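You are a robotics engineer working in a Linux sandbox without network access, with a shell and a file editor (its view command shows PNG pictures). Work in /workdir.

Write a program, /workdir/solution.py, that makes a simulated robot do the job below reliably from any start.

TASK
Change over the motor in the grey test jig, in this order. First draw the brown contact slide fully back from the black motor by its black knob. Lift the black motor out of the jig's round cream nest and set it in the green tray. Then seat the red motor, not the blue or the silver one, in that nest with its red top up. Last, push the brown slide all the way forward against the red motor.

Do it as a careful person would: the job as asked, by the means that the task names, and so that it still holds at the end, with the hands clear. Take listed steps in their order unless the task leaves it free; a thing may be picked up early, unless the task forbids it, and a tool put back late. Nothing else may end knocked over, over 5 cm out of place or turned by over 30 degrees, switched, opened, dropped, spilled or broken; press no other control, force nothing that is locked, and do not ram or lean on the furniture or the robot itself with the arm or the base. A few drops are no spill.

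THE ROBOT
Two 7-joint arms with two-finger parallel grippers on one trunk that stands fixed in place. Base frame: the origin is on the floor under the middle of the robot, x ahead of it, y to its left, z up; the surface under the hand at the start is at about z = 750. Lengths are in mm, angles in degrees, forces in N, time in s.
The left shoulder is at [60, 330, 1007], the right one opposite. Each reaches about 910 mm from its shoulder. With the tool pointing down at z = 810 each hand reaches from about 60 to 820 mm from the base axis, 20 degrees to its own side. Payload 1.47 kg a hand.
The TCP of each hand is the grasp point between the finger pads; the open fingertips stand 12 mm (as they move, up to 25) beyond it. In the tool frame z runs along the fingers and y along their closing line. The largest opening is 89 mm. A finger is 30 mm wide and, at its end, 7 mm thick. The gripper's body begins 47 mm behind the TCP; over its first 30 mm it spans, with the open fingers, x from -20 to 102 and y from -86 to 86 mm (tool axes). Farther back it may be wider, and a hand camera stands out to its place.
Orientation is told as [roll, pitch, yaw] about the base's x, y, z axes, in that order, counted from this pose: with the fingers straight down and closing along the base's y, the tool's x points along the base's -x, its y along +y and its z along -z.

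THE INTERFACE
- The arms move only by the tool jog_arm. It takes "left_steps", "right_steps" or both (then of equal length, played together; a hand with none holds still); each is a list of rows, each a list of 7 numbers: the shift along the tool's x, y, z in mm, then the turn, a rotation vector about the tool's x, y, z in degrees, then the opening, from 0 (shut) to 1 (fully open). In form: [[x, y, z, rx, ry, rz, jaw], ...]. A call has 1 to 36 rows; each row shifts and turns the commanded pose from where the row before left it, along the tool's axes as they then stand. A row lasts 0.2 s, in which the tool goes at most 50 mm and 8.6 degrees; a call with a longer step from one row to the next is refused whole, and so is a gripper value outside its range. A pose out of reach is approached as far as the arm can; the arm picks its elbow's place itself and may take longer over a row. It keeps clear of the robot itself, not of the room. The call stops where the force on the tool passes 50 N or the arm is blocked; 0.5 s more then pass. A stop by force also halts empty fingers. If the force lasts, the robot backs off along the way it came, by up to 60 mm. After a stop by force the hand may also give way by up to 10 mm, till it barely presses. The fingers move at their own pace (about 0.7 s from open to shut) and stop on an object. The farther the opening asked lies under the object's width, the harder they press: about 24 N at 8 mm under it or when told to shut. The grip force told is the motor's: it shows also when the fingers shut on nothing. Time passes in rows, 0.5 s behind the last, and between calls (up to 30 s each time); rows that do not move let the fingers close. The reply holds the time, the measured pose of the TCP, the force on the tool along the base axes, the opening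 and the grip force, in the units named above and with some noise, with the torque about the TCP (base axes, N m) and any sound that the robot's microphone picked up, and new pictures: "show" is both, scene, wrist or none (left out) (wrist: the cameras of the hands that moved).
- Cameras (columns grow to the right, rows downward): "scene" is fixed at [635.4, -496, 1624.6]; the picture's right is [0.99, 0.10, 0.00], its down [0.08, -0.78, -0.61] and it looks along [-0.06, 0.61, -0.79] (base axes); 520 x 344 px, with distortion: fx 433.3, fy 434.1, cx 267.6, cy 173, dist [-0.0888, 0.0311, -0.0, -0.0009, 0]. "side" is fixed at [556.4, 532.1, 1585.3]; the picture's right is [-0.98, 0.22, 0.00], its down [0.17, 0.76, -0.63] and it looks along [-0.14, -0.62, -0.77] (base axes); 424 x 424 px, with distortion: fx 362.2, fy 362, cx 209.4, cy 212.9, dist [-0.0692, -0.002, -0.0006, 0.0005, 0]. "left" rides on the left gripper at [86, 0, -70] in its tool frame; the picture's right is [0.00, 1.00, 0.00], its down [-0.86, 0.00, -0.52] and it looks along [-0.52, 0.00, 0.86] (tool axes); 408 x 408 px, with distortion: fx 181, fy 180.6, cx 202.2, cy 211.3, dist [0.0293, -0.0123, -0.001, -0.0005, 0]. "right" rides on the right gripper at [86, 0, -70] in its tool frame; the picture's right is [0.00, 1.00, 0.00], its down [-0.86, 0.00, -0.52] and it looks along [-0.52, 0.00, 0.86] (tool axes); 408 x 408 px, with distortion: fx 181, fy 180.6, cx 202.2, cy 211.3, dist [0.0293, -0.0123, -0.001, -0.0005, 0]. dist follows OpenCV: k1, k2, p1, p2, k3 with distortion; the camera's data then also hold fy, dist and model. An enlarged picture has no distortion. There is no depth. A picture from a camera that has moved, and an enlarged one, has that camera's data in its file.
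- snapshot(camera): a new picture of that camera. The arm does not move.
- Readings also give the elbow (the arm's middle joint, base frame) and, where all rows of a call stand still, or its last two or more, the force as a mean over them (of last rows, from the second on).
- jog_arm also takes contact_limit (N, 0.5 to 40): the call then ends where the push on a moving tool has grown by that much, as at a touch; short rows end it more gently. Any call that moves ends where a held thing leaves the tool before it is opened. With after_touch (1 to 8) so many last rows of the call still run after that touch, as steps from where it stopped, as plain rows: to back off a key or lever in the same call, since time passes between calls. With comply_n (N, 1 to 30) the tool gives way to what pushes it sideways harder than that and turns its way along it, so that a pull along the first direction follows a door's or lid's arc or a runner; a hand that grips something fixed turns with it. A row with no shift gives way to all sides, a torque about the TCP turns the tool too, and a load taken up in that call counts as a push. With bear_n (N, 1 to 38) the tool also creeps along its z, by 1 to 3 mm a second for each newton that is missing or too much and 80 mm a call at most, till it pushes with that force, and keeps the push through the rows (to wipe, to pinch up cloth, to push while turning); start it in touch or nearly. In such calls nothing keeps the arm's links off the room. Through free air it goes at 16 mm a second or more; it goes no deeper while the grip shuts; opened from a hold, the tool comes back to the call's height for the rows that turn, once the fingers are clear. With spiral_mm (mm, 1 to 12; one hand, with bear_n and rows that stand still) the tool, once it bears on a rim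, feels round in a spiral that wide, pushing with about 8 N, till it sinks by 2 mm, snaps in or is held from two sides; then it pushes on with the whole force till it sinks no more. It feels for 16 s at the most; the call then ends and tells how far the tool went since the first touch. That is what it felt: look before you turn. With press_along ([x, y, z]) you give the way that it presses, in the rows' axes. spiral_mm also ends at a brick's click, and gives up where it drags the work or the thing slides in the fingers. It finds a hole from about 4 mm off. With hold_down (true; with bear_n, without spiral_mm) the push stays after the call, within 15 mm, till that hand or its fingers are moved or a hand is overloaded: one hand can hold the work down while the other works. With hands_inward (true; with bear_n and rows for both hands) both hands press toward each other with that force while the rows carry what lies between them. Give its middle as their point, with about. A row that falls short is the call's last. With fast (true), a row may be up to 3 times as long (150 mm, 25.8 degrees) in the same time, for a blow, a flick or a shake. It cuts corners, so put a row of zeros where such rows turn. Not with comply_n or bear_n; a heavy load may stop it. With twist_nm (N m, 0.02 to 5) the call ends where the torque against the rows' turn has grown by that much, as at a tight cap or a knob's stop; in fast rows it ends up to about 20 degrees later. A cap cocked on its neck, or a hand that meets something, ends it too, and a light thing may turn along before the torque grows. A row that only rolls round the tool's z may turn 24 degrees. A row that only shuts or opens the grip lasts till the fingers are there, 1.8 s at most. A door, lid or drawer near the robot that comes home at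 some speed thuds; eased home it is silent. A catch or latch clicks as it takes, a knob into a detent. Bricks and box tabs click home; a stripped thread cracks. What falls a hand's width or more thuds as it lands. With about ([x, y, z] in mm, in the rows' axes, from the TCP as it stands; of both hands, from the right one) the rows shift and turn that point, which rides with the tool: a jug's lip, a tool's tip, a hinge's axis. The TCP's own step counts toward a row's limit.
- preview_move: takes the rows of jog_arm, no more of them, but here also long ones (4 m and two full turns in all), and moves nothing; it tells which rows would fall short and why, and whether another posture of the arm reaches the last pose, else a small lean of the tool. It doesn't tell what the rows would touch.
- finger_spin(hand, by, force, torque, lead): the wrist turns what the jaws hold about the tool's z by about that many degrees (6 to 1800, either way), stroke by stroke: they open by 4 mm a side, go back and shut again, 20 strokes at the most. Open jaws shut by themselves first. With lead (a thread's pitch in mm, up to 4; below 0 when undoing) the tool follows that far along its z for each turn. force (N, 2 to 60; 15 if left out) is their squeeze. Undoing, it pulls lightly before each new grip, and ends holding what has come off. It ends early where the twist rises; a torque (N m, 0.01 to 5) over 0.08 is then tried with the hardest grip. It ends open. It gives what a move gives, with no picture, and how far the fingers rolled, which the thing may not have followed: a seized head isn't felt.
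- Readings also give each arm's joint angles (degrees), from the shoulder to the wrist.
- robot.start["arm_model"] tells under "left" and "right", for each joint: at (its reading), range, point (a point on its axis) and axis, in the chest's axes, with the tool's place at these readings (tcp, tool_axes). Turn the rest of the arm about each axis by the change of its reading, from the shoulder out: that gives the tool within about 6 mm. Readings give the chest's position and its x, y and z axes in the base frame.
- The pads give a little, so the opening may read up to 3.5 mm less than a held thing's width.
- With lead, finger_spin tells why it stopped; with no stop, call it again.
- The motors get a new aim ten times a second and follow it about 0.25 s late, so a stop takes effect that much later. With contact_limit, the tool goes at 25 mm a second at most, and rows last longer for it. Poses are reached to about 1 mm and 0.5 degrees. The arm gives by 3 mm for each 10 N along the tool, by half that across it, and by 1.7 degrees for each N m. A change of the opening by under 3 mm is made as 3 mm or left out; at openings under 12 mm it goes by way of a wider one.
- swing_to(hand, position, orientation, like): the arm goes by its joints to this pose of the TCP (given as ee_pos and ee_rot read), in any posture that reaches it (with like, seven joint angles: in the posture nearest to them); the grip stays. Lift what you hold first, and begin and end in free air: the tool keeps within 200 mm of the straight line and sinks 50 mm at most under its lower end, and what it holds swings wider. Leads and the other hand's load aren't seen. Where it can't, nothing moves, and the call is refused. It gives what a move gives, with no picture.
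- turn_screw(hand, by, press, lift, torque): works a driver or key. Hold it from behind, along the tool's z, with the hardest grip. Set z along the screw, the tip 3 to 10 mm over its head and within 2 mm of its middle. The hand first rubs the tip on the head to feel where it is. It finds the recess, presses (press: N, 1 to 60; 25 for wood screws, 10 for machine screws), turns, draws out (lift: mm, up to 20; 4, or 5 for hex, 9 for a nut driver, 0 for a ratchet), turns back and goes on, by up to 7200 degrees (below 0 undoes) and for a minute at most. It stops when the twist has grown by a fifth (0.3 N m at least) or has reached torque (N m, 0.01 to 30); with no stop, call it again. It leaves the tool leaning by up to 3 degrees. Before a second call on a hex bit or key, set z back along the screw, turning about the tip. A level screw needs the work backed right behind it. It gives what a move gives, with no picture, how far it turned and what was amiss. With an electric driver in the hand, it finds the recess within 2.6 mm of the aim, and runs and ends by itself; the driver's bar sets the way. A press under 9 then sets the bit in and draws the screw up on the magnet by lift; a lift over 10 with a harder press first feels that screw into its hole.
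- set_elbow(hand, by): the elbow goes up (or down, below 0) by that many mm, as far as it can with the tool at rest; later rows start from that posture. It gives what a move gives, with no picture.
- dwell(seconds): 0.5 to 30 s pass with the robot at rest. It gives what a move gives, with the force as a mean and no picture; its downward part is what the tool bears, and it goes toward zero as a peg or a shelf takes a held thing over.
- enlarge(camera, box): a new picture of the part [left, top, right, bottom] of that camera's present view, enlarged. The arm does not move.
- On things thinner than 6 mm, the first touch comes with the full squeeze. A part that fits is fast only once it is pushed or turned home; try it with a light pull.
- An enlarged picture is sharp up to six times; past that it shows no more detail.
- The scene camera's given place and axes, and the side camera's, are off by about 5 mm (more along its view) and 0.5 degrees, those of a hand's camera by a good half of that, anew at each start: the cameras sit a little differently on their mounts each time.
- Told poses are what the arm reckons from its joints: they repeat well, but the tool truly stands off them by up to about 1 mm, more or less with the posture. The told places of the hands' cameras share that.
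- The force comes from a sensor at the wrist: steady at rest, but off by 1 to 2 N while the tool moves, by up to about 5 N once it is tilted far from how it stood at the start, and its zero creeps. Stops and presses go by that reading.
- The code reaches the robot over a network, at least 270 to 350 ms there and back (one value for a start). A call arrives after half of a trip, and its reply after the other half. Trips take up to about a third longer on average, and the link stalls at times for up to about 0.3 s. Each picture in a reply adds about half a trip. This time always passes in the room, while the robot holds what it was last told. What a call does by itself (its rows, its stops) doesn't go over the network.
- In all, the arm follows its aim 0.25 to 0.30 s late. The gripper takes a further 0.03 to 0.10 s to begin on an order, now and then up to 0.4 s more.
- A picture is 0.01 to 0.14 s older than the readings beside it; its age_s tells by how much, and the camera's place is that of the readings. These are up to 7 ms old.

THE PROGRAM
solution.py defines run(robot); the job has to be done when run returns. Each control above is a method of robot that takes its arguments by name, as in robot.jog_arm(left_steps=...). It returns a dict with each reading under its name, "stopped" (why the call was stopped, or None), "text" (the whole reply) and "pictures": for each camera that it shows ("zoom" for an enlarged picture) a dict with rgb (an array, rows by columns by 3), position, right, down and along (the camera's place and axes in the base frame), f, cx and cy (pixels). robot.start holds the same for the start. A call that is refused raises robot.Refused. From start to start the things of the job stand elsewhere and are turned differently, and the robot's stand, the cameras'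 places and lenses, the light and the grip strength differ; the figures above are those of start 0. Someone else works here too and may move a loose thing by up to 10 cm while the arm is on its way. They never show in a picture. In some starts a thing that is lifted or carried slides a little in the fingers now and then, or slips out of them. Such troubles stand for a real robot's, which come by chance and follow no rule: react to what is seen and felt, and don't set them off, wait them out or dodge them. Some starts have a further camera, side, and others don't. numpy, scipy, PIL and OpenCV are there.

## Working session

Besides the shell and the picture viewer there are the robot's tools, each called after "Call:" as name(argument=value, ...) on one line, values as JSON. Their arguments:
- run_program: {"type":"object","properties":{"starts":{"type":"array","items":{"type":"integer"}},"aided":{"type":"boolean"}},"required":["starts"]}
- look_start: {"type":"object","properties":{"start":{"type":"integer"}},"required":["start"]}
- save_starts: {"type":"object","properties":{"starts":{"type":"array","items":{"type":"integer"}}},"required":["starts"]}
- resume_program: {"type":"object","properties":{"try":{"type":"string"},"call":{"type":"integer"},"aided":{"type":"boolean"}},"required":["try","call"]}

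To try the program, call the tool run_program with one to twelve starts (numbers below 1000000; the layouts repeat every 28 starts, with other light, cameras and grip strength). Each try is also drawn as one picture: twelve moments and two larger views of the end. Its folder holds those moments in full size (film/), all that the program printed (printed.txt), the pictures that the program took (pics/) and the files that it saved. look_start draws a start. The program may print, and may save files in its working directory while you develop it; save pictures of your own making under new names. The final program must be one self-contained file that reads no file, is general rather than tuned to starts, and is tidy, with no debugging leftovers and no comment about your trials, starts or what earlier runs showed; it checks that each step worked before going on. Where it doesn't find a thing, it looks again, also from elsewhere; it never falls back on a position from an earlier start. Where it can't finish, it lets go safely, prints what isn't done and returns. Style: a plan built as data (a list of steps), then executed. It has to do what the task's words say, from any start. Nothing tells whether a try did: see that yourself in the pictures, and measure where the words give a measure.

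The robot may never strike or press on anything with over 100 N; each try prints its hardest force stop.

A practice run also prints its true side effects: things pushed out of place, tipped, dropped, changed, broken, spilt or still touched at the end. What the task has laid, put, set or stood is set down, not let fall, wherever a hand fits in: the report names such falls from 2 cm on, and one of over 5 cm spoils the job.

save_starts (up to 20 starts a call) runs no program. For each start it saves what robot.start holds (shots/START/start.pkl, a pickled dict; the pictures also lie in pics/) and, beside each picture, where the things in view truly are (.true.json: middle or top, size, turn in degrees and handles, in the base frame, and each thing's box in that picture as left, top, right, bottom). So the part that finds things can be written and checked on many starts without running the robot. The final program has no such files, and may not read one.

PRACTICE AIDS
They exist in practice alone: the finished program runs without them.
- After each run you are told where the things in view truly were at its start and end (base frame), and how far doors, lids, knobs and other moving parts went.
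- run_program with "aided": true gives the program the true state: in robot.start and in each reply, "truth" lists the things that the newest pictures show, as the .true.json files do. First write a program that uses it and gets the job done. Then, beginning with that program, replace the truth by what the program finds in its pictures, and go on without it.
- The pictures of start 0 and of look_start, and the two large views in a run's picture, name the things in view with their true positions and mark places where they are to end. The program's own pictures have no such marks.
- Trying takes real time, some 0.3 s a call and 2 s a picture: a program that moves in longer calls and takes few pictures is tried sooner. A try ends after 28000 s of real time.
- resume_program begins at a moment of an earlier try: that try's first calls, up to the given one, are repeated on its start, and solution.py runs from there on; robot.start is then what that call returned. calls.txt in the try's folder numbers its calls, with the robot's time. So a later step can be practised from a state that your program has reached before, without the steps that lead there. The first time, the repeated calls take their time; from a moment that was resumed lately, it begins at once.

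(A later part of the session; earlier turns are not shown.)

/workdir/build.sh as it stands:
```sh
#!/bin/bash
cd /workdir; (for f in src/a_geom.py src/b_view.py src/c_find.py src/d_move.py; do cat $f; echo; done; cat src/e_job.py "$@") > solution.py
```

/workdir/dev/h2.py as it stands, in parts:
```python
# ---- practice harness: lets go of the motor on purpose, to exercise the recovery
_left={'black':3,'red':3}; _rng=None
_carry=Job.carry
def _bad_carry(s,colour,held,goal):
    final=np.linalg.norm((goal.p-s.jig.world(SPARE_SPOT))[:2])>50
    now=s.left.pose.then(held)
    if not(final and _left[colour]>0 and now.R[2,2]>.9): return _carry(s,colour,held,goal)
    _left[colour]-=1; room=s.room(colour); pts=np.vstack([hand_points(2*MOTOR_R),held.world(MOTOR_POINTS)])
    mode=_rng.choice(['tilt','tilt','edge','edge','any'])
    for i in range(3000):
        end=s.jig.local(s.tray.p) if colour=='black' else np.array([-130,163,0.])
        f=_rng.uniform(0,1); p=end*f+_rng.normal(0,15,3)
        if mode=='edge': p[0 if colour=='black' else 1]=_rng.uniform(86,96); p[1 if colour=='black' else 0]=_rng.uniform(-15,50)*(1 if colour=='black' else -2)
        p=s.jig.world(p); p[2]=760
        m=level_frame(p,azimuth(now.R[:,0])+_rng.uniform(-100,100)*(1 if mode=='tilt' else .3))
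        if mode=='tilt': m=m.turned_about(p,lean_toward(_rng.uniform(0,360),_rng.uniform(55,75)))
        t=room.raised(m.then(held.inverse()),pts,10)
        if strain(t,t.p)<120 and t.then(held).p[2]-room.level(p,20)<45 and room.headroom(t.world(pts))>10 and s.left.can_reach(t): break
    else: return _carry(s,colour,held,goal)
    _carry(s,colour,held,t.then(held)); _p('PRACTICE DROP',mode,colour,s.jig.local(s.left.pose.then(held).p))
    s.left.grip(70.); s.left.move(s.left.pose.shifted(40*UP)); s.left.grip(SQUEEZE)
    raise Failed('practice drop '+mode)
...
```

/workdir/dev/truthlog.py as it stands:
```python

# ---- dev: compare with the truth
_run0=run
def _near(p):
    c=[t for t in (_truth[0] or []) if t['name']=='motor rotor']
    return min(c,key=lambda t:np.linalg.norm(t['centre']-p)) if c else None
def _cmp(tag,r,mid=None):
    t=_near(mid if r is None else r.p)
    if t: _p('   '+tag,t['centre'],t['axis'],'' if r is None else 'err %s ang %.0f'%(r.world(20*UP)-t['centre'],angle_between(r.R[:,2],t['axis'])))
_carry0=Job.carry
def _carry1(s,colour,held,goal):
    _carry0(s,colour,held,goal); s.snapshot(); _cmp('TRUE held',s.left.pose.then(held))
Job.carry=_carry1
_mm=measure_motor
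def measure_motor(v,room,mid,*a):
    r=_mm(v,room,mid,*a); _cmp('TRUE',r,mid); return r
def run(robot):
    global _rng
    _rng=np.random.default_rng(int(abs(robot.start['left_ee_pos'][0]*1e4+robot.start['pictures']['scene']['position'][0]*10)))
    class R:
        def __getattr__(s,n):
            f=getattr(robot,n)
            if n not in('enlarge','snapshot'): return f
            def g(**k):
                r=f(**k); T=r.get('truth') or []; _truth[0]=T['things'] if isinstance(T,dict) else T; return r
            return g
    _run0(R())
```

```bash
cd /workdir && sed -i "s/\['tilt','tilt','edge','edge','any'\]/['tilt','edge','edge','edge','edge','any']/; s/_left={'black':3,'red':3}/_left={'black':2,'red':2}/" dev/h2.py && ./build.sh dev/trace.py dev/truthlog.py dev/h2.py
```

```text
(no output)
```

Call:
run_program(starts=[310,311,312,313,328,427], aided=true)

```text
start 310: the program ran to its end; ended at 548 s after 246 calls; force stops 0; side effects: none; picture: runs/015_start310/film.png
truly, at the start (base frame, mm): run test jig contact slide middle [565.0, -80.0, 815.0], slid to 36.0 (shut 0.0, open 36.0); nutless brushless motor middle [546.0, -30.0, 802.0], turned -90.0 degrees; tested motor tray top [792.0, -50.0, 754.0], turned 77.0 degrees; nutless brushless motor middle [416.0, 135.0, 758.0], turned -96.0 degrees; run test jig nest top [565.0, -30.0, 797.0], turned -90.0 degrees; motor rotor middle [435.0, 133.0, 774.0], turned to 0.0 degrees (shut 0.0, open 360.0); motor rotor middle [522.0, 192.0, 774.0], turned to 0.0 degrees (shut 0.0, open 360.0); motor rotor middle [524.0, 129.0, 774.0], turned to 0.0 degrees (shut 0.0, open 360.0); untested motor tray middle [460.0, 162.0, 757.0], turned -90.0 degrees; nutless brushless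 motor middle [503.0, 192.0, 758.0], turned -91.0 degrees; nutless brushless motor middle [505.0, 127.0, 758.0], turned -85.0 degrees; run test jig throttle dial middle [460.0, -190.0, 798.0], turned to 0.0 degrees (shut 0.0, open 150.0); motor rotor middle [565.0, -30.0, 817.0], turned to 0.0 degrees (shut 0.0, open 360.0); motor tray pack middle [508.0, 400.0, 715.0], turned -90.0 degrees; spare test lead middle [767.0, -260.0, 1117.0], turned -90.0 degrees; spare test lead middle [767.0, -290.0, 1107.0], turned -90.0 degrees
truly, at the end (base frame, mm): run test jig contact slide middle [565.0, -80.0, 815.0], slid to 36.0 (shut 0.0, open 36.0); nutless brushless motor middle [786.0, -67.0, 759.0], turned -14.0 degrees; tested motor tray top [792.0, -50.0, 754.0], turned 77.0 degrees; nutless brushless motor middle [547.0, -31.0, 802.0], turned -90.0 degrees; run test jig nest top [565.0, -30.0, 797.0], turned -90.0 degrees; motor rotor middle [522.0, 192.0, 774.0], turned to 0.0 degrees (shut 0.0, open 360.0); untested motor tray middle [460.0, 162.0, 757.0], turned -90.0 degrees; nutless brushless motor middle [503.0, 192.0, 758.0], turned -91.0 degrees; motor rotor middle [524.0, 129.0, 774.0], turned to 0.0 degrees (shut 0.0, open 360.0); nutless brushless motor middle [505.0, 127.0, 758.0], turned -85.0 degrees; motor tray pack middle [508.0, 400.0, 715.0], turned -90.0 degrees; clip lead middle [382.0, -397.0, 729.0]; clip lead middle [371.0, -382.0, 726.0]; clip lead middle [362.0, -370.0, 725.0]; run test jig throttle dial middle [460.0, -190.0, 798.0], turned to 0.0 degrees (shut 0.0, open 150.0); motor rotor middle [566.0, -31.0, 817.0], turned to -1.3 degrees (shut 0.0, open 360.0)
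truly, parts that move: run test jig contact slide slides from 0 (shut) to 36 (open) mm: 36 at the start, -0 to 36 on the way, 36 at the end; motor rotor turns from 0 (shut) to 360 (open) degrees: 0 at the start, 0 to 0 on the way, 0 at the end; motor rotor turns from 0 (shut) to 360 (open) degrees: 0 at the start, 0 to 0 on the way, 0 at the end; motor rotor turns from 0 (shut) to 360 (open) degrees: 0 at the start, 0 to 0 on the way, 0 at the end; run test jig throttle dial turns from 0 (shut) to 150 (open) degrees: 0 at the start, 0 to 0 on the way, 0 at the end; motor rotor turns from 0 (shut) to 360 (open) degrees: 0 at the start, 0 to 0 on the way, 0 at the end; motor rotor turns from 0 (shut) to 360 (open) degrees: -0.1 at the start, -0.1 to -0 on the way, -0 at the end; motor rotor turns from 0 (shut) to 360 (open) degrees: 0.2 at the start, -0.9 to 0.2 on the way, -0.9 at the end
Done: find the jig
Done: draw the slide back
  practice drop tilt
  the black motor is no longer where it was
  practice drop any
Done: set the black motor in the green tray
  practice drop any
  practice drop edge
  a move ended early: stopped in row 10 (left hand): the held thing left the tool; the commanded pose is now the measured one
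Done: seat the red motor in the nest
Done: push the slide forward
Done: take the hands clear

start 311: the program ran to its end; ended at 439 s after 190 calls; force stops 0; side effects: none; picture: runs/015_start311/film.png
truly, at the start (base frame, mm): run test jig contact slide middle [565.0, -80.0, 815.0], slid to 36.0 (shut 0.0, open 36.0); nutless brushless motor middle [546.0, -30.0, 802.0], turned -90.0 degrees; tested motor tray top [807.0, 90.0, 754.0], turned 174.0 degrees; nutless brushless motor middle [416.0, 135.0, 758.0], turned -96.0 degrees; run test jig nest top [565.0, -30.0, 797.0], turned -90.0 degrees; spare test lead middle [767.0, -350.0, 1087.0], turned -90.0 degrees; spare test lead middle [767.0, -320.0, 1097.0], turned -90.0 degrees; spare test lead middle [767.0, -290.0, 1107.0], turned -90.0 degrees; spare test lead middle [767.0, -260.0, 1117.0], turned -90.0 degrees; spare test lead middle [767.0, -380.0, 1117.0], turned -90.0 degrees; spare test lead middle [767.0, -410.0, 1107.0], turned -90.0 degrees; spare test lead middle [767.0, -440.0, 1097.0], turned -90.0 degrees; spare test lead middle [767.0, -470.0, 1087.0], turned -90.0 degrees; run test jig throttle dial middle [460.0, -190.0, 798.0], turned to 0.0 degrees (shut 0.0, open 150.0); spare test lead middle [767.0, -500.0, 1117.0], turned -90.0 degrees; motor rotor middle [435.0, 133.0, 774.0], turned to 0.0 degrees (shut 0.0, open 360.0)
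truly, at the end (base frame, mm): run test jig contact slide middle [565.0, -80.0, 815.0], slid to 36.0 (shut 0.0, open 36.0); nutless brushless motor middle [819.0, 80.0, 759.0], turned 49.0 degrees; tested motor tray top [807.0, 90.0, 754.0], turned 174.0 degrees; nutless brushless motor middle [546.0, -30.0, 802.0], turned -92.0 degrees; run test jig nest top [565.0, -30.0, 797.0], turned -90.0 degrees; motor rotor middle [522.0, 192.0, 774.0], turned to 0.0 degrees (shut 0.0, open 360.0); untested motor tray middle [460.0, 162.0, 757.0], turned -90.0 degrees; nutless brushless motor middle [503.0, 192.0, 758.0], turned -91.0 degrees; motor rotor middle [524.0, 129.0, 774.0], turned to 0.0 degrees (shut 0.0, open 360.0); nutless brushless motor middle [505.0, 127.0, 758.0], turned -85.0 degrees; motor tray pack middle [508.0, 400.0, 715.0], turned -90.0 degrees; clip lead middle [382.0, -397.0, 729.0]; clip lead middle [371.0, -382.0, 726.0]; clip lead middle [362.0, -370.0, 725.0]; run test jig throttle dial middle [460.0, -190.0, 798.0], turned to 0.0 degrees (shut 0.0, open 150.0); motor rotor middle [565.0, -30.0, 817.0], turned to 0.8 degrees (shut 0.0, open 360.0)
truly, parts that move: run test jig contact slide slides from 0 (shut) to 36 (open) mm: 36 at the start, -0 to 36 on the way, 36 at the end; run test jig throttle dial turns from 0 (shut) to 150 (open) degrees: 0 at the start, 0 to 0 on the way, 0 at the end; motor rotor turns from 0 (shut) to 360 (open) degrees: 0 at the start, 0 to 0 on the way, 0 at the end; motor rotor turns from 0 (shut) to 360 (open) degrees: 0 at the start, 0 to 0 on the way, -0 at the end; motor rotor turns from 0 (shut) to 360 (open) degrees: 0 at the start, 0 to 0 on the way, 0 at the end; motor rotor turns from 0 (shut) to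 360 (open) degrees: 0 at the start, 0 to 0 on the way, 0 at the end; motor rotor turns from 0 (shut) to 360 (open) degrees: 0 at the start, 0 to 0.9 on the way, 0.8 at the end; motor rotor turns from 0 (shut) to 360 (open) degrees: 0.2 at the start, 0.2 to 0.2 on the way, 0.2 at the end
Done: find the jig
Done: draw the slide back
  practice drop edge
Done: set the black motor in the green tray
  practice drop tilt
  the left hand did not get where it was sent
  practice drop edge
Done: seat the red motor in the nest
Done: push the slide forward
Done: take the hands clear

start 312: the program ran to its end; ended at 467 s after 209 calls; force stops 0; side effects: none; picture: runs/015_start312/film.png
truly, at the start (base frame, mm): run test jig contact slide middle [615.0, -80.0, 815.0], slid to 36.0 (shut 0.0, open 36.0); nutless brushless motor middle [596.0, -30.0, 802.0], turned -90.0 degrees; tested motor tray top [885.0, 92.0, 754.0], turned -39.0 degrees; nutless brushless motor middle [466.0, 135.0, 758.0], turned -96.0 degrees; run test jig nest top [615.0, -30.0, 797.0], turned -90.0 degrees; motor rotor middle [485.0, 133.0, 774.0], turned to 0.0 degrees (shut 0.0, open 360.0); run test jig throttle dial middle [510.0, -190.0, 798.0], turned to 0.0 degrees (shut 0.0, open 150.0); untested motor tray middle [510.0, 162.0, 757.0], turned -90.0 degrees; motor rotor middle [574.0, 129.0, 774.0], turned to 0.0 degrees (shut 0.0, open 360.0); motor rotor middle [572.0, 192.0, 774.0], turned to 0.0 degrees (shut 0.0, open 360.0); nutless brushless motor middle [555.0, 127.0, 758.0], turned -85.0 degrees; nutless brushless motor middle [553.0, 192.0, 758.0], turned -91.0 degrees; motor rotor middle [615.0, -30.0, 817.0], turned to 0.0 degrees (shut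 0.0, open 360.0); motor tray pack middle [558.0, 400.0, 715.0], turned -90.0 degrees; clip lead middle [412.0, -370.0, 725.0]; spare test lead middle [817.0, -260.0, 1117.0], turned -90.0 degrees
truly, at the end (base frame, mm): run test jig contact slide middle [615.0, -80.0, 815.0], slid to 36.0 (shut 0.0, open 36.0); nutless brushless motor middle [866.0, 94.0, 759.0], turned -86.0 degrees; tested motor tray top [885.0, 92.0, 754.0], turned -39.0 degrees; nutless brushless motor middle [597.0, -31.0, 802.0], turned -90.0 degrees; run test jig nest top [615.0, -30.0, 797.0], turned -90.0 degrees; untested motor tray middle [513.0, 159.0, 757.0], turned -88.0 degrees; motor rotor middle [573.0, 191.0, 774.0], turned to 0.0 degrees (shut 0.0, open 360.0); nutless brushless motor middle [555.0, 190.0, 758.0], turned -89.0 degrees; motor rotor middle [578.0, 128.0, 774.0], turned to -0.0 degrees (shut 0.0, open 360.0); nutless brushless motor middle [559.0, 125.0, 758.0], turned -82.0 degrees; motor tray pack middle [558.0, 400.0, 715.0], turned -90.0 degrees; clip lead middle [412.0, -370.0, 725.0]; clip lead middle [421.0, -382.0, 726.0]; clip lead middle [432.0, -397.0, 729.0]; run test jig throttle dial middle [510.0, -190.0, 798.0], turned to 0.0 degrees (shut 0.0, open 150.0); motor rotor middle [616.0, -30.0, 817.0], turned to -2.1 degrees (shut 0.0, open 360.0)
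truly, parts that move: run test jig contact slide slides from 0 (shut) to 36 (open) mm: 36 at the start, -0 to 36 on the way, 36 at the end; motor rotor turns from 0 (shut) to 360 (open) degrees: 0 at the start, 0 to 0 on the way, 0 at the end; run test jig throttle dial turns from 0 (shut) to 150 (open) degrees: 0 at the start, 0 to 0 on the way, 0 at the end; motor rotor turns from 0 (shut) to 360 (open) degrees: 0 at the start, 0 to 0 on the way, -0 at the end; motor rotor turns from 0 (shut) to 360 (open) degrees: 0 at the start, 0 to 0 on the way, 0 at the end; motor rotor turns from 0 (shut) to 360 (open) degrees: 0 at the start, 0 to 0.1 on the way, 0 at the end; motor rotor turns from 0 (shut) to 360 (open) degrees: 0.1 at the start, -1.4 to 0.1 on the way, -1.4 at the end; motor rotor turns from 0 (shut) to 360 (open) degrees: 0.1 at the start, 0.1 to 0.1 on the way, 0.1 at the end
Done: find the jig
Done: draw the slide back
  practice drop edge
Done: set the black motor in the green tray
  practice drop edge
  practice drop edge
Done: seat the red motor in the nest
Done: push the slide forward
Done: take the hands clear

start 313: the program ran to its end; ended at 383 s after 170 calls; force stops 0; side effects: none; picture: runs/015_start313/film.png
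truly, at the start (base frame, mm): run test jig contact slide middle [515.0, -80.0, 815.0], slid to 36.0 (shut 0.0, open 36.0); nutless brushless motor middle [496.0, -30.0, 802.0], turned -90.0 degrees; tested motor tray top [808.0, 78.0, 754.0], turned -37.0 degrees; nutless brushless motor middle [366.0, 135.0, 758.0], turned -96.0 degrees; run test jig nest top [515.0, -30.0, 797.0], turned -90.0 degrees; run test jig throttle dial middle [410.0, -190.0, 798.0], turned to 0.0 degrees (shut 0.0, open 150.0); motor rotor middle [472.0, 192.0, 774.0], turned to 0.0 degrees (shut 0.0, open 360.0); motor rotor middle [385.0, 133.0, 774.0], turned to 0.0 degrees (shut 0.0, open 360.0); motor rotor middle [474.0, 129.0, 774.0], turned to 0.0 degrees (shut 0.0, open 360.0); spare test lead middle [717.0, -260.0, 1117.0], turned -90.0 degrees; spare test lead middle [717.0, -290.0, 1107.0], turned -90.0 degrees; nutless brushless motor middle [453.0, 192.0, 758.0], turned -91.0 degrees; spare test lead middle [717.0, -320.0, 1097.0], turned -90.0 degrees; untested motor tray middle [410.0, 162.0, 757.0], turned -90.0 degrees; nutless brushless motor middle [455.0, 127.0, 758.0], turned -85.0 degrees; spare test lead middle [717.0, -350.0, 1087.0], turned -90.0 degrees
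truly, at the end (base frame, mm): run test jig contact slide middle [515.0, -80.0, 815.0], slid to 36.0 (shut 0.0, open 36.0); nutless brushless motor middle [787.0, 86.0, 759.0], turned -101.0 degrees; tested motor tray top [808.0, 78.0, 754.0], turned -37.0 degrees; nutless brushless motor middle [496.0, -33.0, 802.0], turned -78.0 degrees; run test jig nest top [515.0, -30.0, 797.0], turned -90.0 degrees; motor rotor middle [470.0, 194.0, 774.0], turned to 0.0 degrees (shut 0.0, open 360.0); nutless brushless motor middle [451.0, 195.0, 758.0], turned -92.0 degrees; untested motor tray middle [407.0, 166.0, 757.0], turned -92.0 degrees; motor rotor middle [470.0, 131.0, 774.0], turned to 0.0 degrees (shut 0.0, open 360.0); nutless brushless motor middle [451.0, 130.0, 758.0], turned -86.0 degrees; motor tray pack middle [458.0, 400.0, 715.0], turned -90.0 degrees; clip lead middle [332.0, -397.0, 729.0]; clip lead middle [321.0, -382.0, 726.0]; run test jig throttle dial middle [410.0, -190.0, 798.0], turned to 0.0 degrees (shut 0.0, open 150.0); clip lead middle [312.0, -370.0, 725.0]; motor rotor middle [514.0, -29.0, 817.0], turned to -15.4 degrees (shut 0.0, open 360.0)
truly, parts that move: run test jig contact slide slides from 0 (shut) to 36 (open) mm: 36 at the start, -0 to 36 on the way, 36 at the end; run test jig throttle dial turns from 0 (shut) to 150 (open) degrees: 0 at the start, 0 to 0 on the way, 0 at the end; motor rotor turns from 0 (shut) to 360 (open) degrees: 0 at the start, 0 to 0 on the way, 0 at the end; motor rotor turns from 0 (shut) to 360 (open) degrees: 0 at the start, 0 to 0.1 on the way, 0.1 at the end; motor rotor turns from 0 (shut) to 360 (open) degrees: 0 at the start, 0 to 0 on the way, 0 at the end; motor rotor turns from 0 (shut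) to 360 (open) degrees: 0 at the start, 0 to 0 on the way, 0 at the end; motor rotor turns from 0 (shut) to 360 (open) degrees: 0 at the start, 0 to 0 on the way, 0 at the end; motor rotor turns from 0 (shut) to 360 (open) degrees: 0.2 at the start, 0.2 to 0.2 on the way, 0.2 at the end
Done: find the jig
Done: draw the slide back
  practice drop edge
Done: set the black motor in the green tray
  practice drop tilt
  the fingers met something beside the red motor
Done: seat the red motor in the nest
Done: push the slide forward
Done: take the hands clear

start 328: the program ran to its end; ended at 486 s after 222 calls; force stops 0; side effects: none; picture: runs/015_start328/film.png
truly, at the start (base frame, mm): run test jig contact slide middle [615.0, -80.0, 815.0], slid to 36.0 (shut 0.0, open 36.0); nutless brushless motor middle [596.0, -30.0, 802.0], turned -90.0 degrees; tested motor tray top [840.0, -53.0, 754.0], turned 36.0 degrees; nutless brushless motor middle [466.0, 135.0, 758.0], turned -96.0 degrees; run test jig nest top [615.0, -30.0, 797.0], turned -90.0 degrees; run test jig throttle dial middle [510.0, -190.0, 798.0], turned to 0.0 degrees (shut 0.0, open 150.0); motor rotor middle [485.0, 133.0, 774.0], turned to 0.0 degrees (shut 0.0, open 360.0); untested motor tray middle [510.0, 162.0, 757.0], turned -90.0 degrees; motor rotor middle [574.0, 129.0, 774.0], turned to 0.0 degrees (shut 0.0, open 360.0); motor rotor middle [572.0, 192.0, 774.0], turned to 0.0 degrees (shut 0.0, open 360.0); nutless brushless motor middle [555.0, 127.0, 758.0], turned -85.0 degrees; motor rotor middle [615.0, -30.0, 817.0], turned to 0.0 degrees (shut 0.0, open 360.0); nutless brushless motor middle [553.0, 192.0, 758.0], turned -91.0 degrees;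 clip lead middle [412.0, -370.0, 725.0]; clip lead middle [421.0, -382.0, 726.0]; clip lead middle [432.0, -397.0, 729.0]
truly, at the end (base frame, mm): run test jig contact slide middle [615.0, -80.0, 815.0], slid to 36.0 (shut 0.0, open 36.0); nutless brushless motor middle [823.0, -24.0, 759.0], turned -161.0 degrees; tested motor tray top [840.0, -53.0, 754.0], turned 36.0 degrees; nutless brushless motor middle [597.0, -28.0, 802.0], turned -98.0 degrees; run test jig nest top [615.0, -30.0, 797.0], turned -90.0 degrees; untested motor tray middle [511.0, 161.0, 757.0], turned -90.0 degrees; motor rotor middle [573.0, 192.0, 774.0], turned to 0.0 degrees (shut 0.0, open 360.0); nutless brushless motor middle [554.0, 192.0, 758.0], turned -90.0 degrees; motor rotor middle [575.0, 128.0, 774.0], turned to -0.0 degrees (shut 0.0, open 360.0); nutless brushless motor middle [557.0, 126.0, 758.0], turned -84.0 degrees; motor tray pack middle [558.0, 400.0, 715.0], turned -90.0 degrees; clip lead middle [412.0, -370.0, 725.0]; clip lead middle [421.0, -382.0, 726.0]; clip lead middle [432.0, -397.0, 729.0]; run test jig throttle dial middle [510.0, -190.0, 798.0], turned to 0.0 degrees (shut 0.0, open 150.0); motor rotor middle [616.0, -30.0, 817.0], turned to -22.1 degrees (shut 0.0, open 360.0)
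truly, parts that move: run test jig contact slide slides from 0 (shut) to 36 (open) mm: 36 at the start, -0 to 36 on the way, 36 at the end; run test jig throttle dial turns from 0 (shut) to 150 (open) degrees: 0 at the start, 0 to 0 on the way, 0 at the end; motor rotor turns from 0 (shut) to 360 (open) degrees: 0 at the start, 0 to 0 on the way, 0 at the end; motor rotor turns from 0 (shut) to 360 (open) degrees: 0 at the start, 0 to 0 on the way, -0 at the end; motor rotor turns from 0 (shut) to 360 (open) degrees: 0 at the start, 0 to 0 on the way, -0 at the end; motor rotor turns from 0 (shut) to 360 (open) degrees: 0 at the start, 0 to 0.1 on the way, 0 at the end; motor rotor turns from 0 (shut) to 360 (open) degrees: -0.2 at the start, -0.2 to -0.2 on the way, -0.2 at the end; motor rotor turns from 0 (shut) to 360 (open) degrees: -0.2 at the start, -0.2 to -0.2 on the way, -0.2 at the end
Done: find the jig
Done: draw the slide back
  practice drop edge
  practice drop any
Done: set the black motor in the green tray
  practice drop edge
  practice drop edge
Done: seat the red motor in the nest
Done: push the slide forward
Done: take the hands clear

start 427: the program ran to its end; ended at 874 s after 345 calls; force stops 0; side effects: none; picture: runs/015_start427/film.png
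truly, at the start (base frame, mm): run test jig contact slide middle [565.0, -30.0, 815.0], slid to 36.0 (shut 0.0, open 36.0); nutless brushless motor middle [546.0, 20.0, 802.0], turned -90.0 degrees; tested motor tray top [835.0, 175.0, 754.0], turned 0.0 degrees; nutless brushless motor middle [416.0, 185.0, 758.0], turned -96.0 degrees; run test jig nest top [565.0, 20.0, 797.0], turned -90.0 degrees; motor rotor middle [435.0, 183.0, 774.0], turned to 0.0 degrees (shut 0.0, open 360.0); motor rotor middle [522.0, 242.0, 774.0], turned to 0.0 degrees (shut 0.0, open 360.0); untested motor tray middle [460.0, 212.0, 757.0], turned -90.0 degrees; motor rotor middle [524.0, 179.0, 774.0], turned to 0.0 degrees (shut 0.0, open 360.0); nutless brushless motor middle [503.0, 242.0, 758.0], turned -91.0 degrees; nutless brushless motor middle [505.0, 177.0, 758.0], turned -85.0 degrees; run test jig throttle dial middle [460.0, -140.0, 798.0], turned to 0.0 degrees (shut 0.0, open 150.0); motor rotor middle [565.0, 20.0, 817.0], turned to 0.0 degrees (shut 0.0, open 360.0); motor tray pack middle [508.0, 450.0, 715.0], turned -90.0 degrees; spare test lead middle [767.0, -210.0, 1117.0], turned -90.0 degrees; spare test lead middle [767.0, -240.0, 1107.0], turned -90.0 degrees
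truly, at the end (base frame, mm): run test jig contact slide middle [565.0, -30.0, 815.0], slid to 36.0 (shut 0.0, open 36.0); nutless brushless motor middle [830.0, 193.0, 759.0], turned -152.0 degrees; tested motor tray top [835.0, 175.0, 754.0], turned 0.0 degrees; nutless brushless motor middle [547.0, 21.0, 802.0], turned -88.0 degrees; run test jig nest top [565.0, 20.0, 797.0], turned -90.0 degrees; untested motor tray middle [460.0, 212.0, 757.0], turned -90.0 degrees; motor rotor middle [522.0, 242.0, 774.0], turned to 0.0 degrees (shut 0.0, open 360.0); motor rotor middle [524.0, 179.0, 774.0], turned to 0.0 degrees (shut 0.0, open 360.0); nutless brushless motor middle [503.0, 242.0, 758.0], turned -91.0 degrees; nutless brushless motor middle [505.0, 177.0, 758.0], turned -85.0 degrees; clip lead middle [382.0, -347.0, 729.0]; clip lead middle [371.0, -332.0, 726.0]; motor rotor middle [566.0, 21.0, 817.0], turned to 6.7 degrees (shut 0.0, open 360.0); motor tray pack middle [508.0, 450.0, 715.0], turned -90.0 degrees; clip lead middle [362.0, -320.0, 725.0]; run test jig throttle dial middle [460.0, -140.0, 798.0], turned to 0.0 degrees (shut 0.0, open 150.0)
truly, parts that move: run test jig contact slide slides from 0 (shut) to 36 (open) mm: 36 at the start, -0 to 36 on the way, 36 at the end; motor rotor turns from 0 (shut) to 360 (open) degrees: 0 at the start, 0 to 0 on the way, -0 at the end; motor rotor turns from 0 (shut) to 360 (open) degrees: 0 at the start, 0 to 0 on the way, 0 at the end; motor rotor turns from 0 (shut) to 360 (open) degrees: 0 at the start, 0 to 0 on the way, 0 at the end; run test jig throttle dial turns from 0 (shut) to 150 (open) degrees: 0 at the start, 0 to 0 on the way, 0 at the end; motor rotor turns from 0 (shut) to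 360 (open) degrees: 0 at the start, 0 to 0 on the way, 0 at the end; motor rotor turns from 0 (shut) to 360 (open) degrees: 0 at the start, 0 to 0 on the way, 0 at the end; motor rotor turns from 0 (shut) to 360 (open) degrees: 0 at the start, 0 to 0 on the way, 0 at the end
Done: find the jig
Done: draw the slide back
  practice drop edge
Done: set the black motor in the green tray
  practice drop tilt
  the red motor is not to be seen
Done: seat the red motor in the nest
Done: push the slide forward
Done: take the hands clear
```

```bash
cd /workdir && python dev/tr.py 015_start427 015_start311 015_start313 | cut -c1-210; python dev/tr.py 015_start310 | head -12 | cut -c1-210
```

```text
== 015_start427
k04 M  <[565 21 796] z>-26/1 x>-178>
  way(0 refused)  (<[6 -3 37] z>150/140 x>150> 49 <[838 177 754] z>0/0 x>-165>) feel 0.87 gap 34
  PRACTICE DROP edge black [91 5 11] gap 19
k06 M  None TRUE [714, 45, 767] [0.92, -0.4, -0.01]
k08 M  <[696 54 766] z>-24/90 x>66>
  way(0 refused)  (<[-4 17 21] z>-75/70 x>105> 49 <[483 17 801] z>114/90 x>-156>) feel 1.43 gap 34 feel 10.40
k10 M  <[484 17 801] z>115/90 x>-155>
  way(0 refused)  (<[-1 14 34] z>-83/145 x>97> 49 <[838 177 754] z>0/0 x>119>) feel 0.56 gap 34 feel 11.76
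k12 M  <[839 177 754] z>161/0 x>118>
k15 M  <[434 183 753] z>153/0 x>176>
  way(0 refused)  (<[0 0 35] z>0/180 x>158> 49 <[565 21 796] z>0/0 x>-180>) feel 0.32 gap 34
  PRACTICE DROP tilt red [-0 10 46] gap 19
k16 M  None TRUE [635, -60, 802] [0.91, -0.42, -0.01]
k18 M  None TRUE [635, -60, 802] [0.91, -0.42, -0.01]
k19 M  None TRUE [522, 242, 774] [0, 0, 1]
k20 M  None TRUE [524, 179, 774] [0, 0, 1]
k22 M  None TRUE [522, 242, 774] [0, 0, 1]
k23 M  None TRUE [524, 179, 774] [0, 0, 1]
k24 M  None TRUE [524, 179, 774] [0, 0, 1]
k26 M  None TRUE [635, -60, 802] [0.91, -0.42, -0.01]
k27 M  None TRUE [522, 242, 774] [0, 0, 1]
k28 M  None TRUE [524, 179, 774] [0, 0, 1]
k30 M  None TRUE [635, -60, 802] [0.91, -0.42, -0.01]
k32 M  None TRUE [839, 176, 774] [0, 0, 1]
k34 M  None TRUE [522, 242, 774] [0, 0, 1]
k35 M  None TRUE [524, 179, 774] [0, 0, 1]
k36 M  None TRUE [524, 179, 774] [0, 0, 1]
k38 M  None TRUE [635, -60, 802] [0.91, -0.42, -0.01]
k39 M  None TRUE [524, 179, 774] [0, 0, 1]
k40 M  None TRUE [635, -60, 802] [0.91, -0.42, -0.01]
k41 M  None TRUE [635, -60, 802] [0.91, -0.42, -0.01]
k43 M  <[618 -51 799] z>-23/86 x>-112>
  way(0 refused)  (<[-10 -13 20] z>53/90 x>-37> 55 <[489 21 801] z>144/90 x>54>) feel 1.12 gap 42 feel 13.02
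k44 M  <[490 21 801] z>145/90 x>55>
  way(0 refused)  (<[-4 -16 36] z>75/125 x>-105> 49 <[565 21 796] z>0/0 x>-180>) feel 0.72 gap 34 feel 9.40
k45 M  <[568 20 795] z>153/5 x>-178>
== 015_start311
k04 M  <[564 -30 796] z>-22/0 x>-178>
  way(0 refused)  (<[5 -4 37] z>142/140 x>142> 49 <[805 91 754] z>0/0 x>-157>) feel 0.47 gap 34
  PRACTICE DROP edge black [92 22 12] gap 20
k06 M  <[677 -50 767] z>-3/90 x>-93>
  way(0 refused)  (<[-2 -17 21] z>82/70 x>82> 49 <[488 -29 801] z>140/90 x>50>) feel 0.31 gap 34 feel 10.61
k08 M  <[488 -30 802] z>140/90 x>50>
  way(0 refused)  (<[-3 -14 34] z>75/145 x>-105> 49 <[804 92 754] z>0/0 x>-37>) feel 1.03 gap 34 feel 10.80
k10 M  <[805 92 753] z>-146/0 x>-39>
k13 M  <[435 132 754] z>161/0 x>176>
  way(0 refused)  (<[0 0 35] z>0/180 x>150> 49 <[565 -30 796] z>0/0 x>180>) feel 0.42 gap 34
  PRACTICE DROP tilt red [-25 66 16] gap 19
k14 M  <[514 16 784] z>80/3 x>-146>
  way(0 refused)  (<[0 0 35] z>0/180 x>128> 49 <[565 -30 796] z>0/0 x>180>) feel 0.73 gap 34
  PRACTICE DROP edge red [-24 87 -2] gap 20
k15 M  <[548 57 784] z>-176/1 x>-159>
  way(0 refused)  (<[0 0 35] z>0/180 x>135> 49 <[565 -30 796] z>0/0 x>180>) feel 0.50 gap 34 feel 9.95
k16 M  <[567 -32 796] z>142/5 x>177>
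== 015_start313
k04 M  <[515 -30 796] z>87/1 x>180>
  way(0 refused)  (<[5 -4 37] z>142/140 x>142> 49 <[803 79 754] z>0/0 x>-156>) feel 0.46 gap 34
  PRACTICE DROP edge black [86 34 11] gap 19
k06 M  <[617 1 761] z>-12/41 x>155>
  way(0 refused)  (<[6 -0 37] z>172/140 x>172> 49 <[806 83 754] z>0/0 x>174>) feel 0.92 gap 34 feel 10.35
k08 M  <[805 83 753] z>-30/0 x>171>
k11 M  <[384 132 754] z>139/0 x>176>
  way(0 refused)  (<[0 0 35] z>0/180 x>150> 49 <[514 -29 796] z>0/0 x>-179>) feel 0.64 gap 34
  PRACTICE DROP tilt red [-42 66 17] gap 20
k12 M  None TRUE [497, 85, 780] [0.35, 0.5, 0.79]
k14 M  <[489 76 762] z>53/33 x>158>
  way(0 refused)  (<[0 0 35] z>0/180 x>158> 49 <[514 -29 796] z>0/0 x>-179>) feel 9.30
k15 M  <[489 76 762] z>53/32 x>159>
  way(0 refused)  (<[0 0 35] z>0/180 x>135> 49 <[514 -29 796] z>0/0 x>-179>) feel 0.92 gap 34 feel 11.66
k16 M  <[515 -30 796] z>141/3 x>-168>
== 015_start310
k04 M  <[564 -30 796] z>51/0 x>180>
  way(0 refused)  (<[6 -3 37] z>150/140 x>150> 49 <[790 -46 754] z>0/0 x>-178>) feel 1.02 gap 34
  PRACTICE DROP tilt black [20 -7 36] gap 20
k06 M  None TRUE [634, -79, 805] [0, 0, 1]
k08 M  <[633 -79 784] z>21/0 x>-78>
  way(0 refused)  (<[-5 -4 37] z>38/140 x>38> 49 <[790 -47 754] z>0/0 x>-58>)
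k10 M  <[611 -60 785] z>126/2 x>-87>
  way(0 refused)  (<[-4 -5 37] z>53/140 x>53> 49 <[790 -47 754] z>0/0 x>-73>) feel 0.72 gap 34
  PRACTICE DROP any black [11 -4 27] gap 20
k12 M  <[576 -17 801] z>63/0 x>-105>
  way(0 refused)  (<[-1 -6 37] z>75/140 x>75> 49 <[790 -47 754] z>0/0 x>-103>) feel 0.43 gap 34 feel 9.51
```

```bash
cd /workdir && cat dev/p7.py; python dev/p7.py 427:k18 427:k26 427:k43 2>&1 | tail
```

```text
exec(open('/workdir/dev/base.py').read())
rows=[]
for a in sys.argv[1:]:
    d,k=a.split(':'); V,(room,mid,col),T=loadm(sorted(glob.glob(f'runs/*{d}/{k}_*'))[-1]); m=measure_motor(V,room,mid,col)
    t=min([t for t in T if t['name']=='motor rotor'],key=lambda t:np.linalg.norm(t['centre']-mid)); ax=unit(t['axis']); tm=motor_at(t['centre']-5*ax,ax)
    r,q=fit_motor(V,tm,col,[3,3,3,10,10],(3,2,1.5)); print(a,mid,mot(m),'| true',mot(tm),'refit',mot(r),'q %.2f lead %.2f'%(q,find_leads(V,r)[1]),cap_colour(V,r))
    ims=[draw(v,(motor_parts(m,col) if m else [])+motor_parts(tm,None),1.1) for v in V]
    rows.append(np.hstack(ims+[0*ims[0]]*(3-len(ims))))
cv2.imwrite('dev/m.png',np.vstack(rows))
427:k18 [649.  -66.9 804.4] None | true [630.5 -57.9 802. ] tilt 90.6>-25 lead 66 refit [630.2 -57.8 800. ] tilt 91.0>-25 lead 68 q 0.92 lead 0.47 black
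427:k26 [653.2 -69.  770. ] None | true [630.5 -57.9 802. ] tilt 90.6>-25 lead 66 refit [631.8 -56.6 802.1] tilt 90.6>-24 lead 67 q 0.93 lead 0.47 black
427:k43 [649.  -66.9 804.4] [632.6 -57.4 800.7] tilt 86.9>-23 lead -112 | true [630.5 -57.9 802. ] tilt 90.6>-25 lead 66 refit [631.8 -57.  801.7] tilt 91.0>-24 lead 68 q 0.91 lead 0.48 black
```

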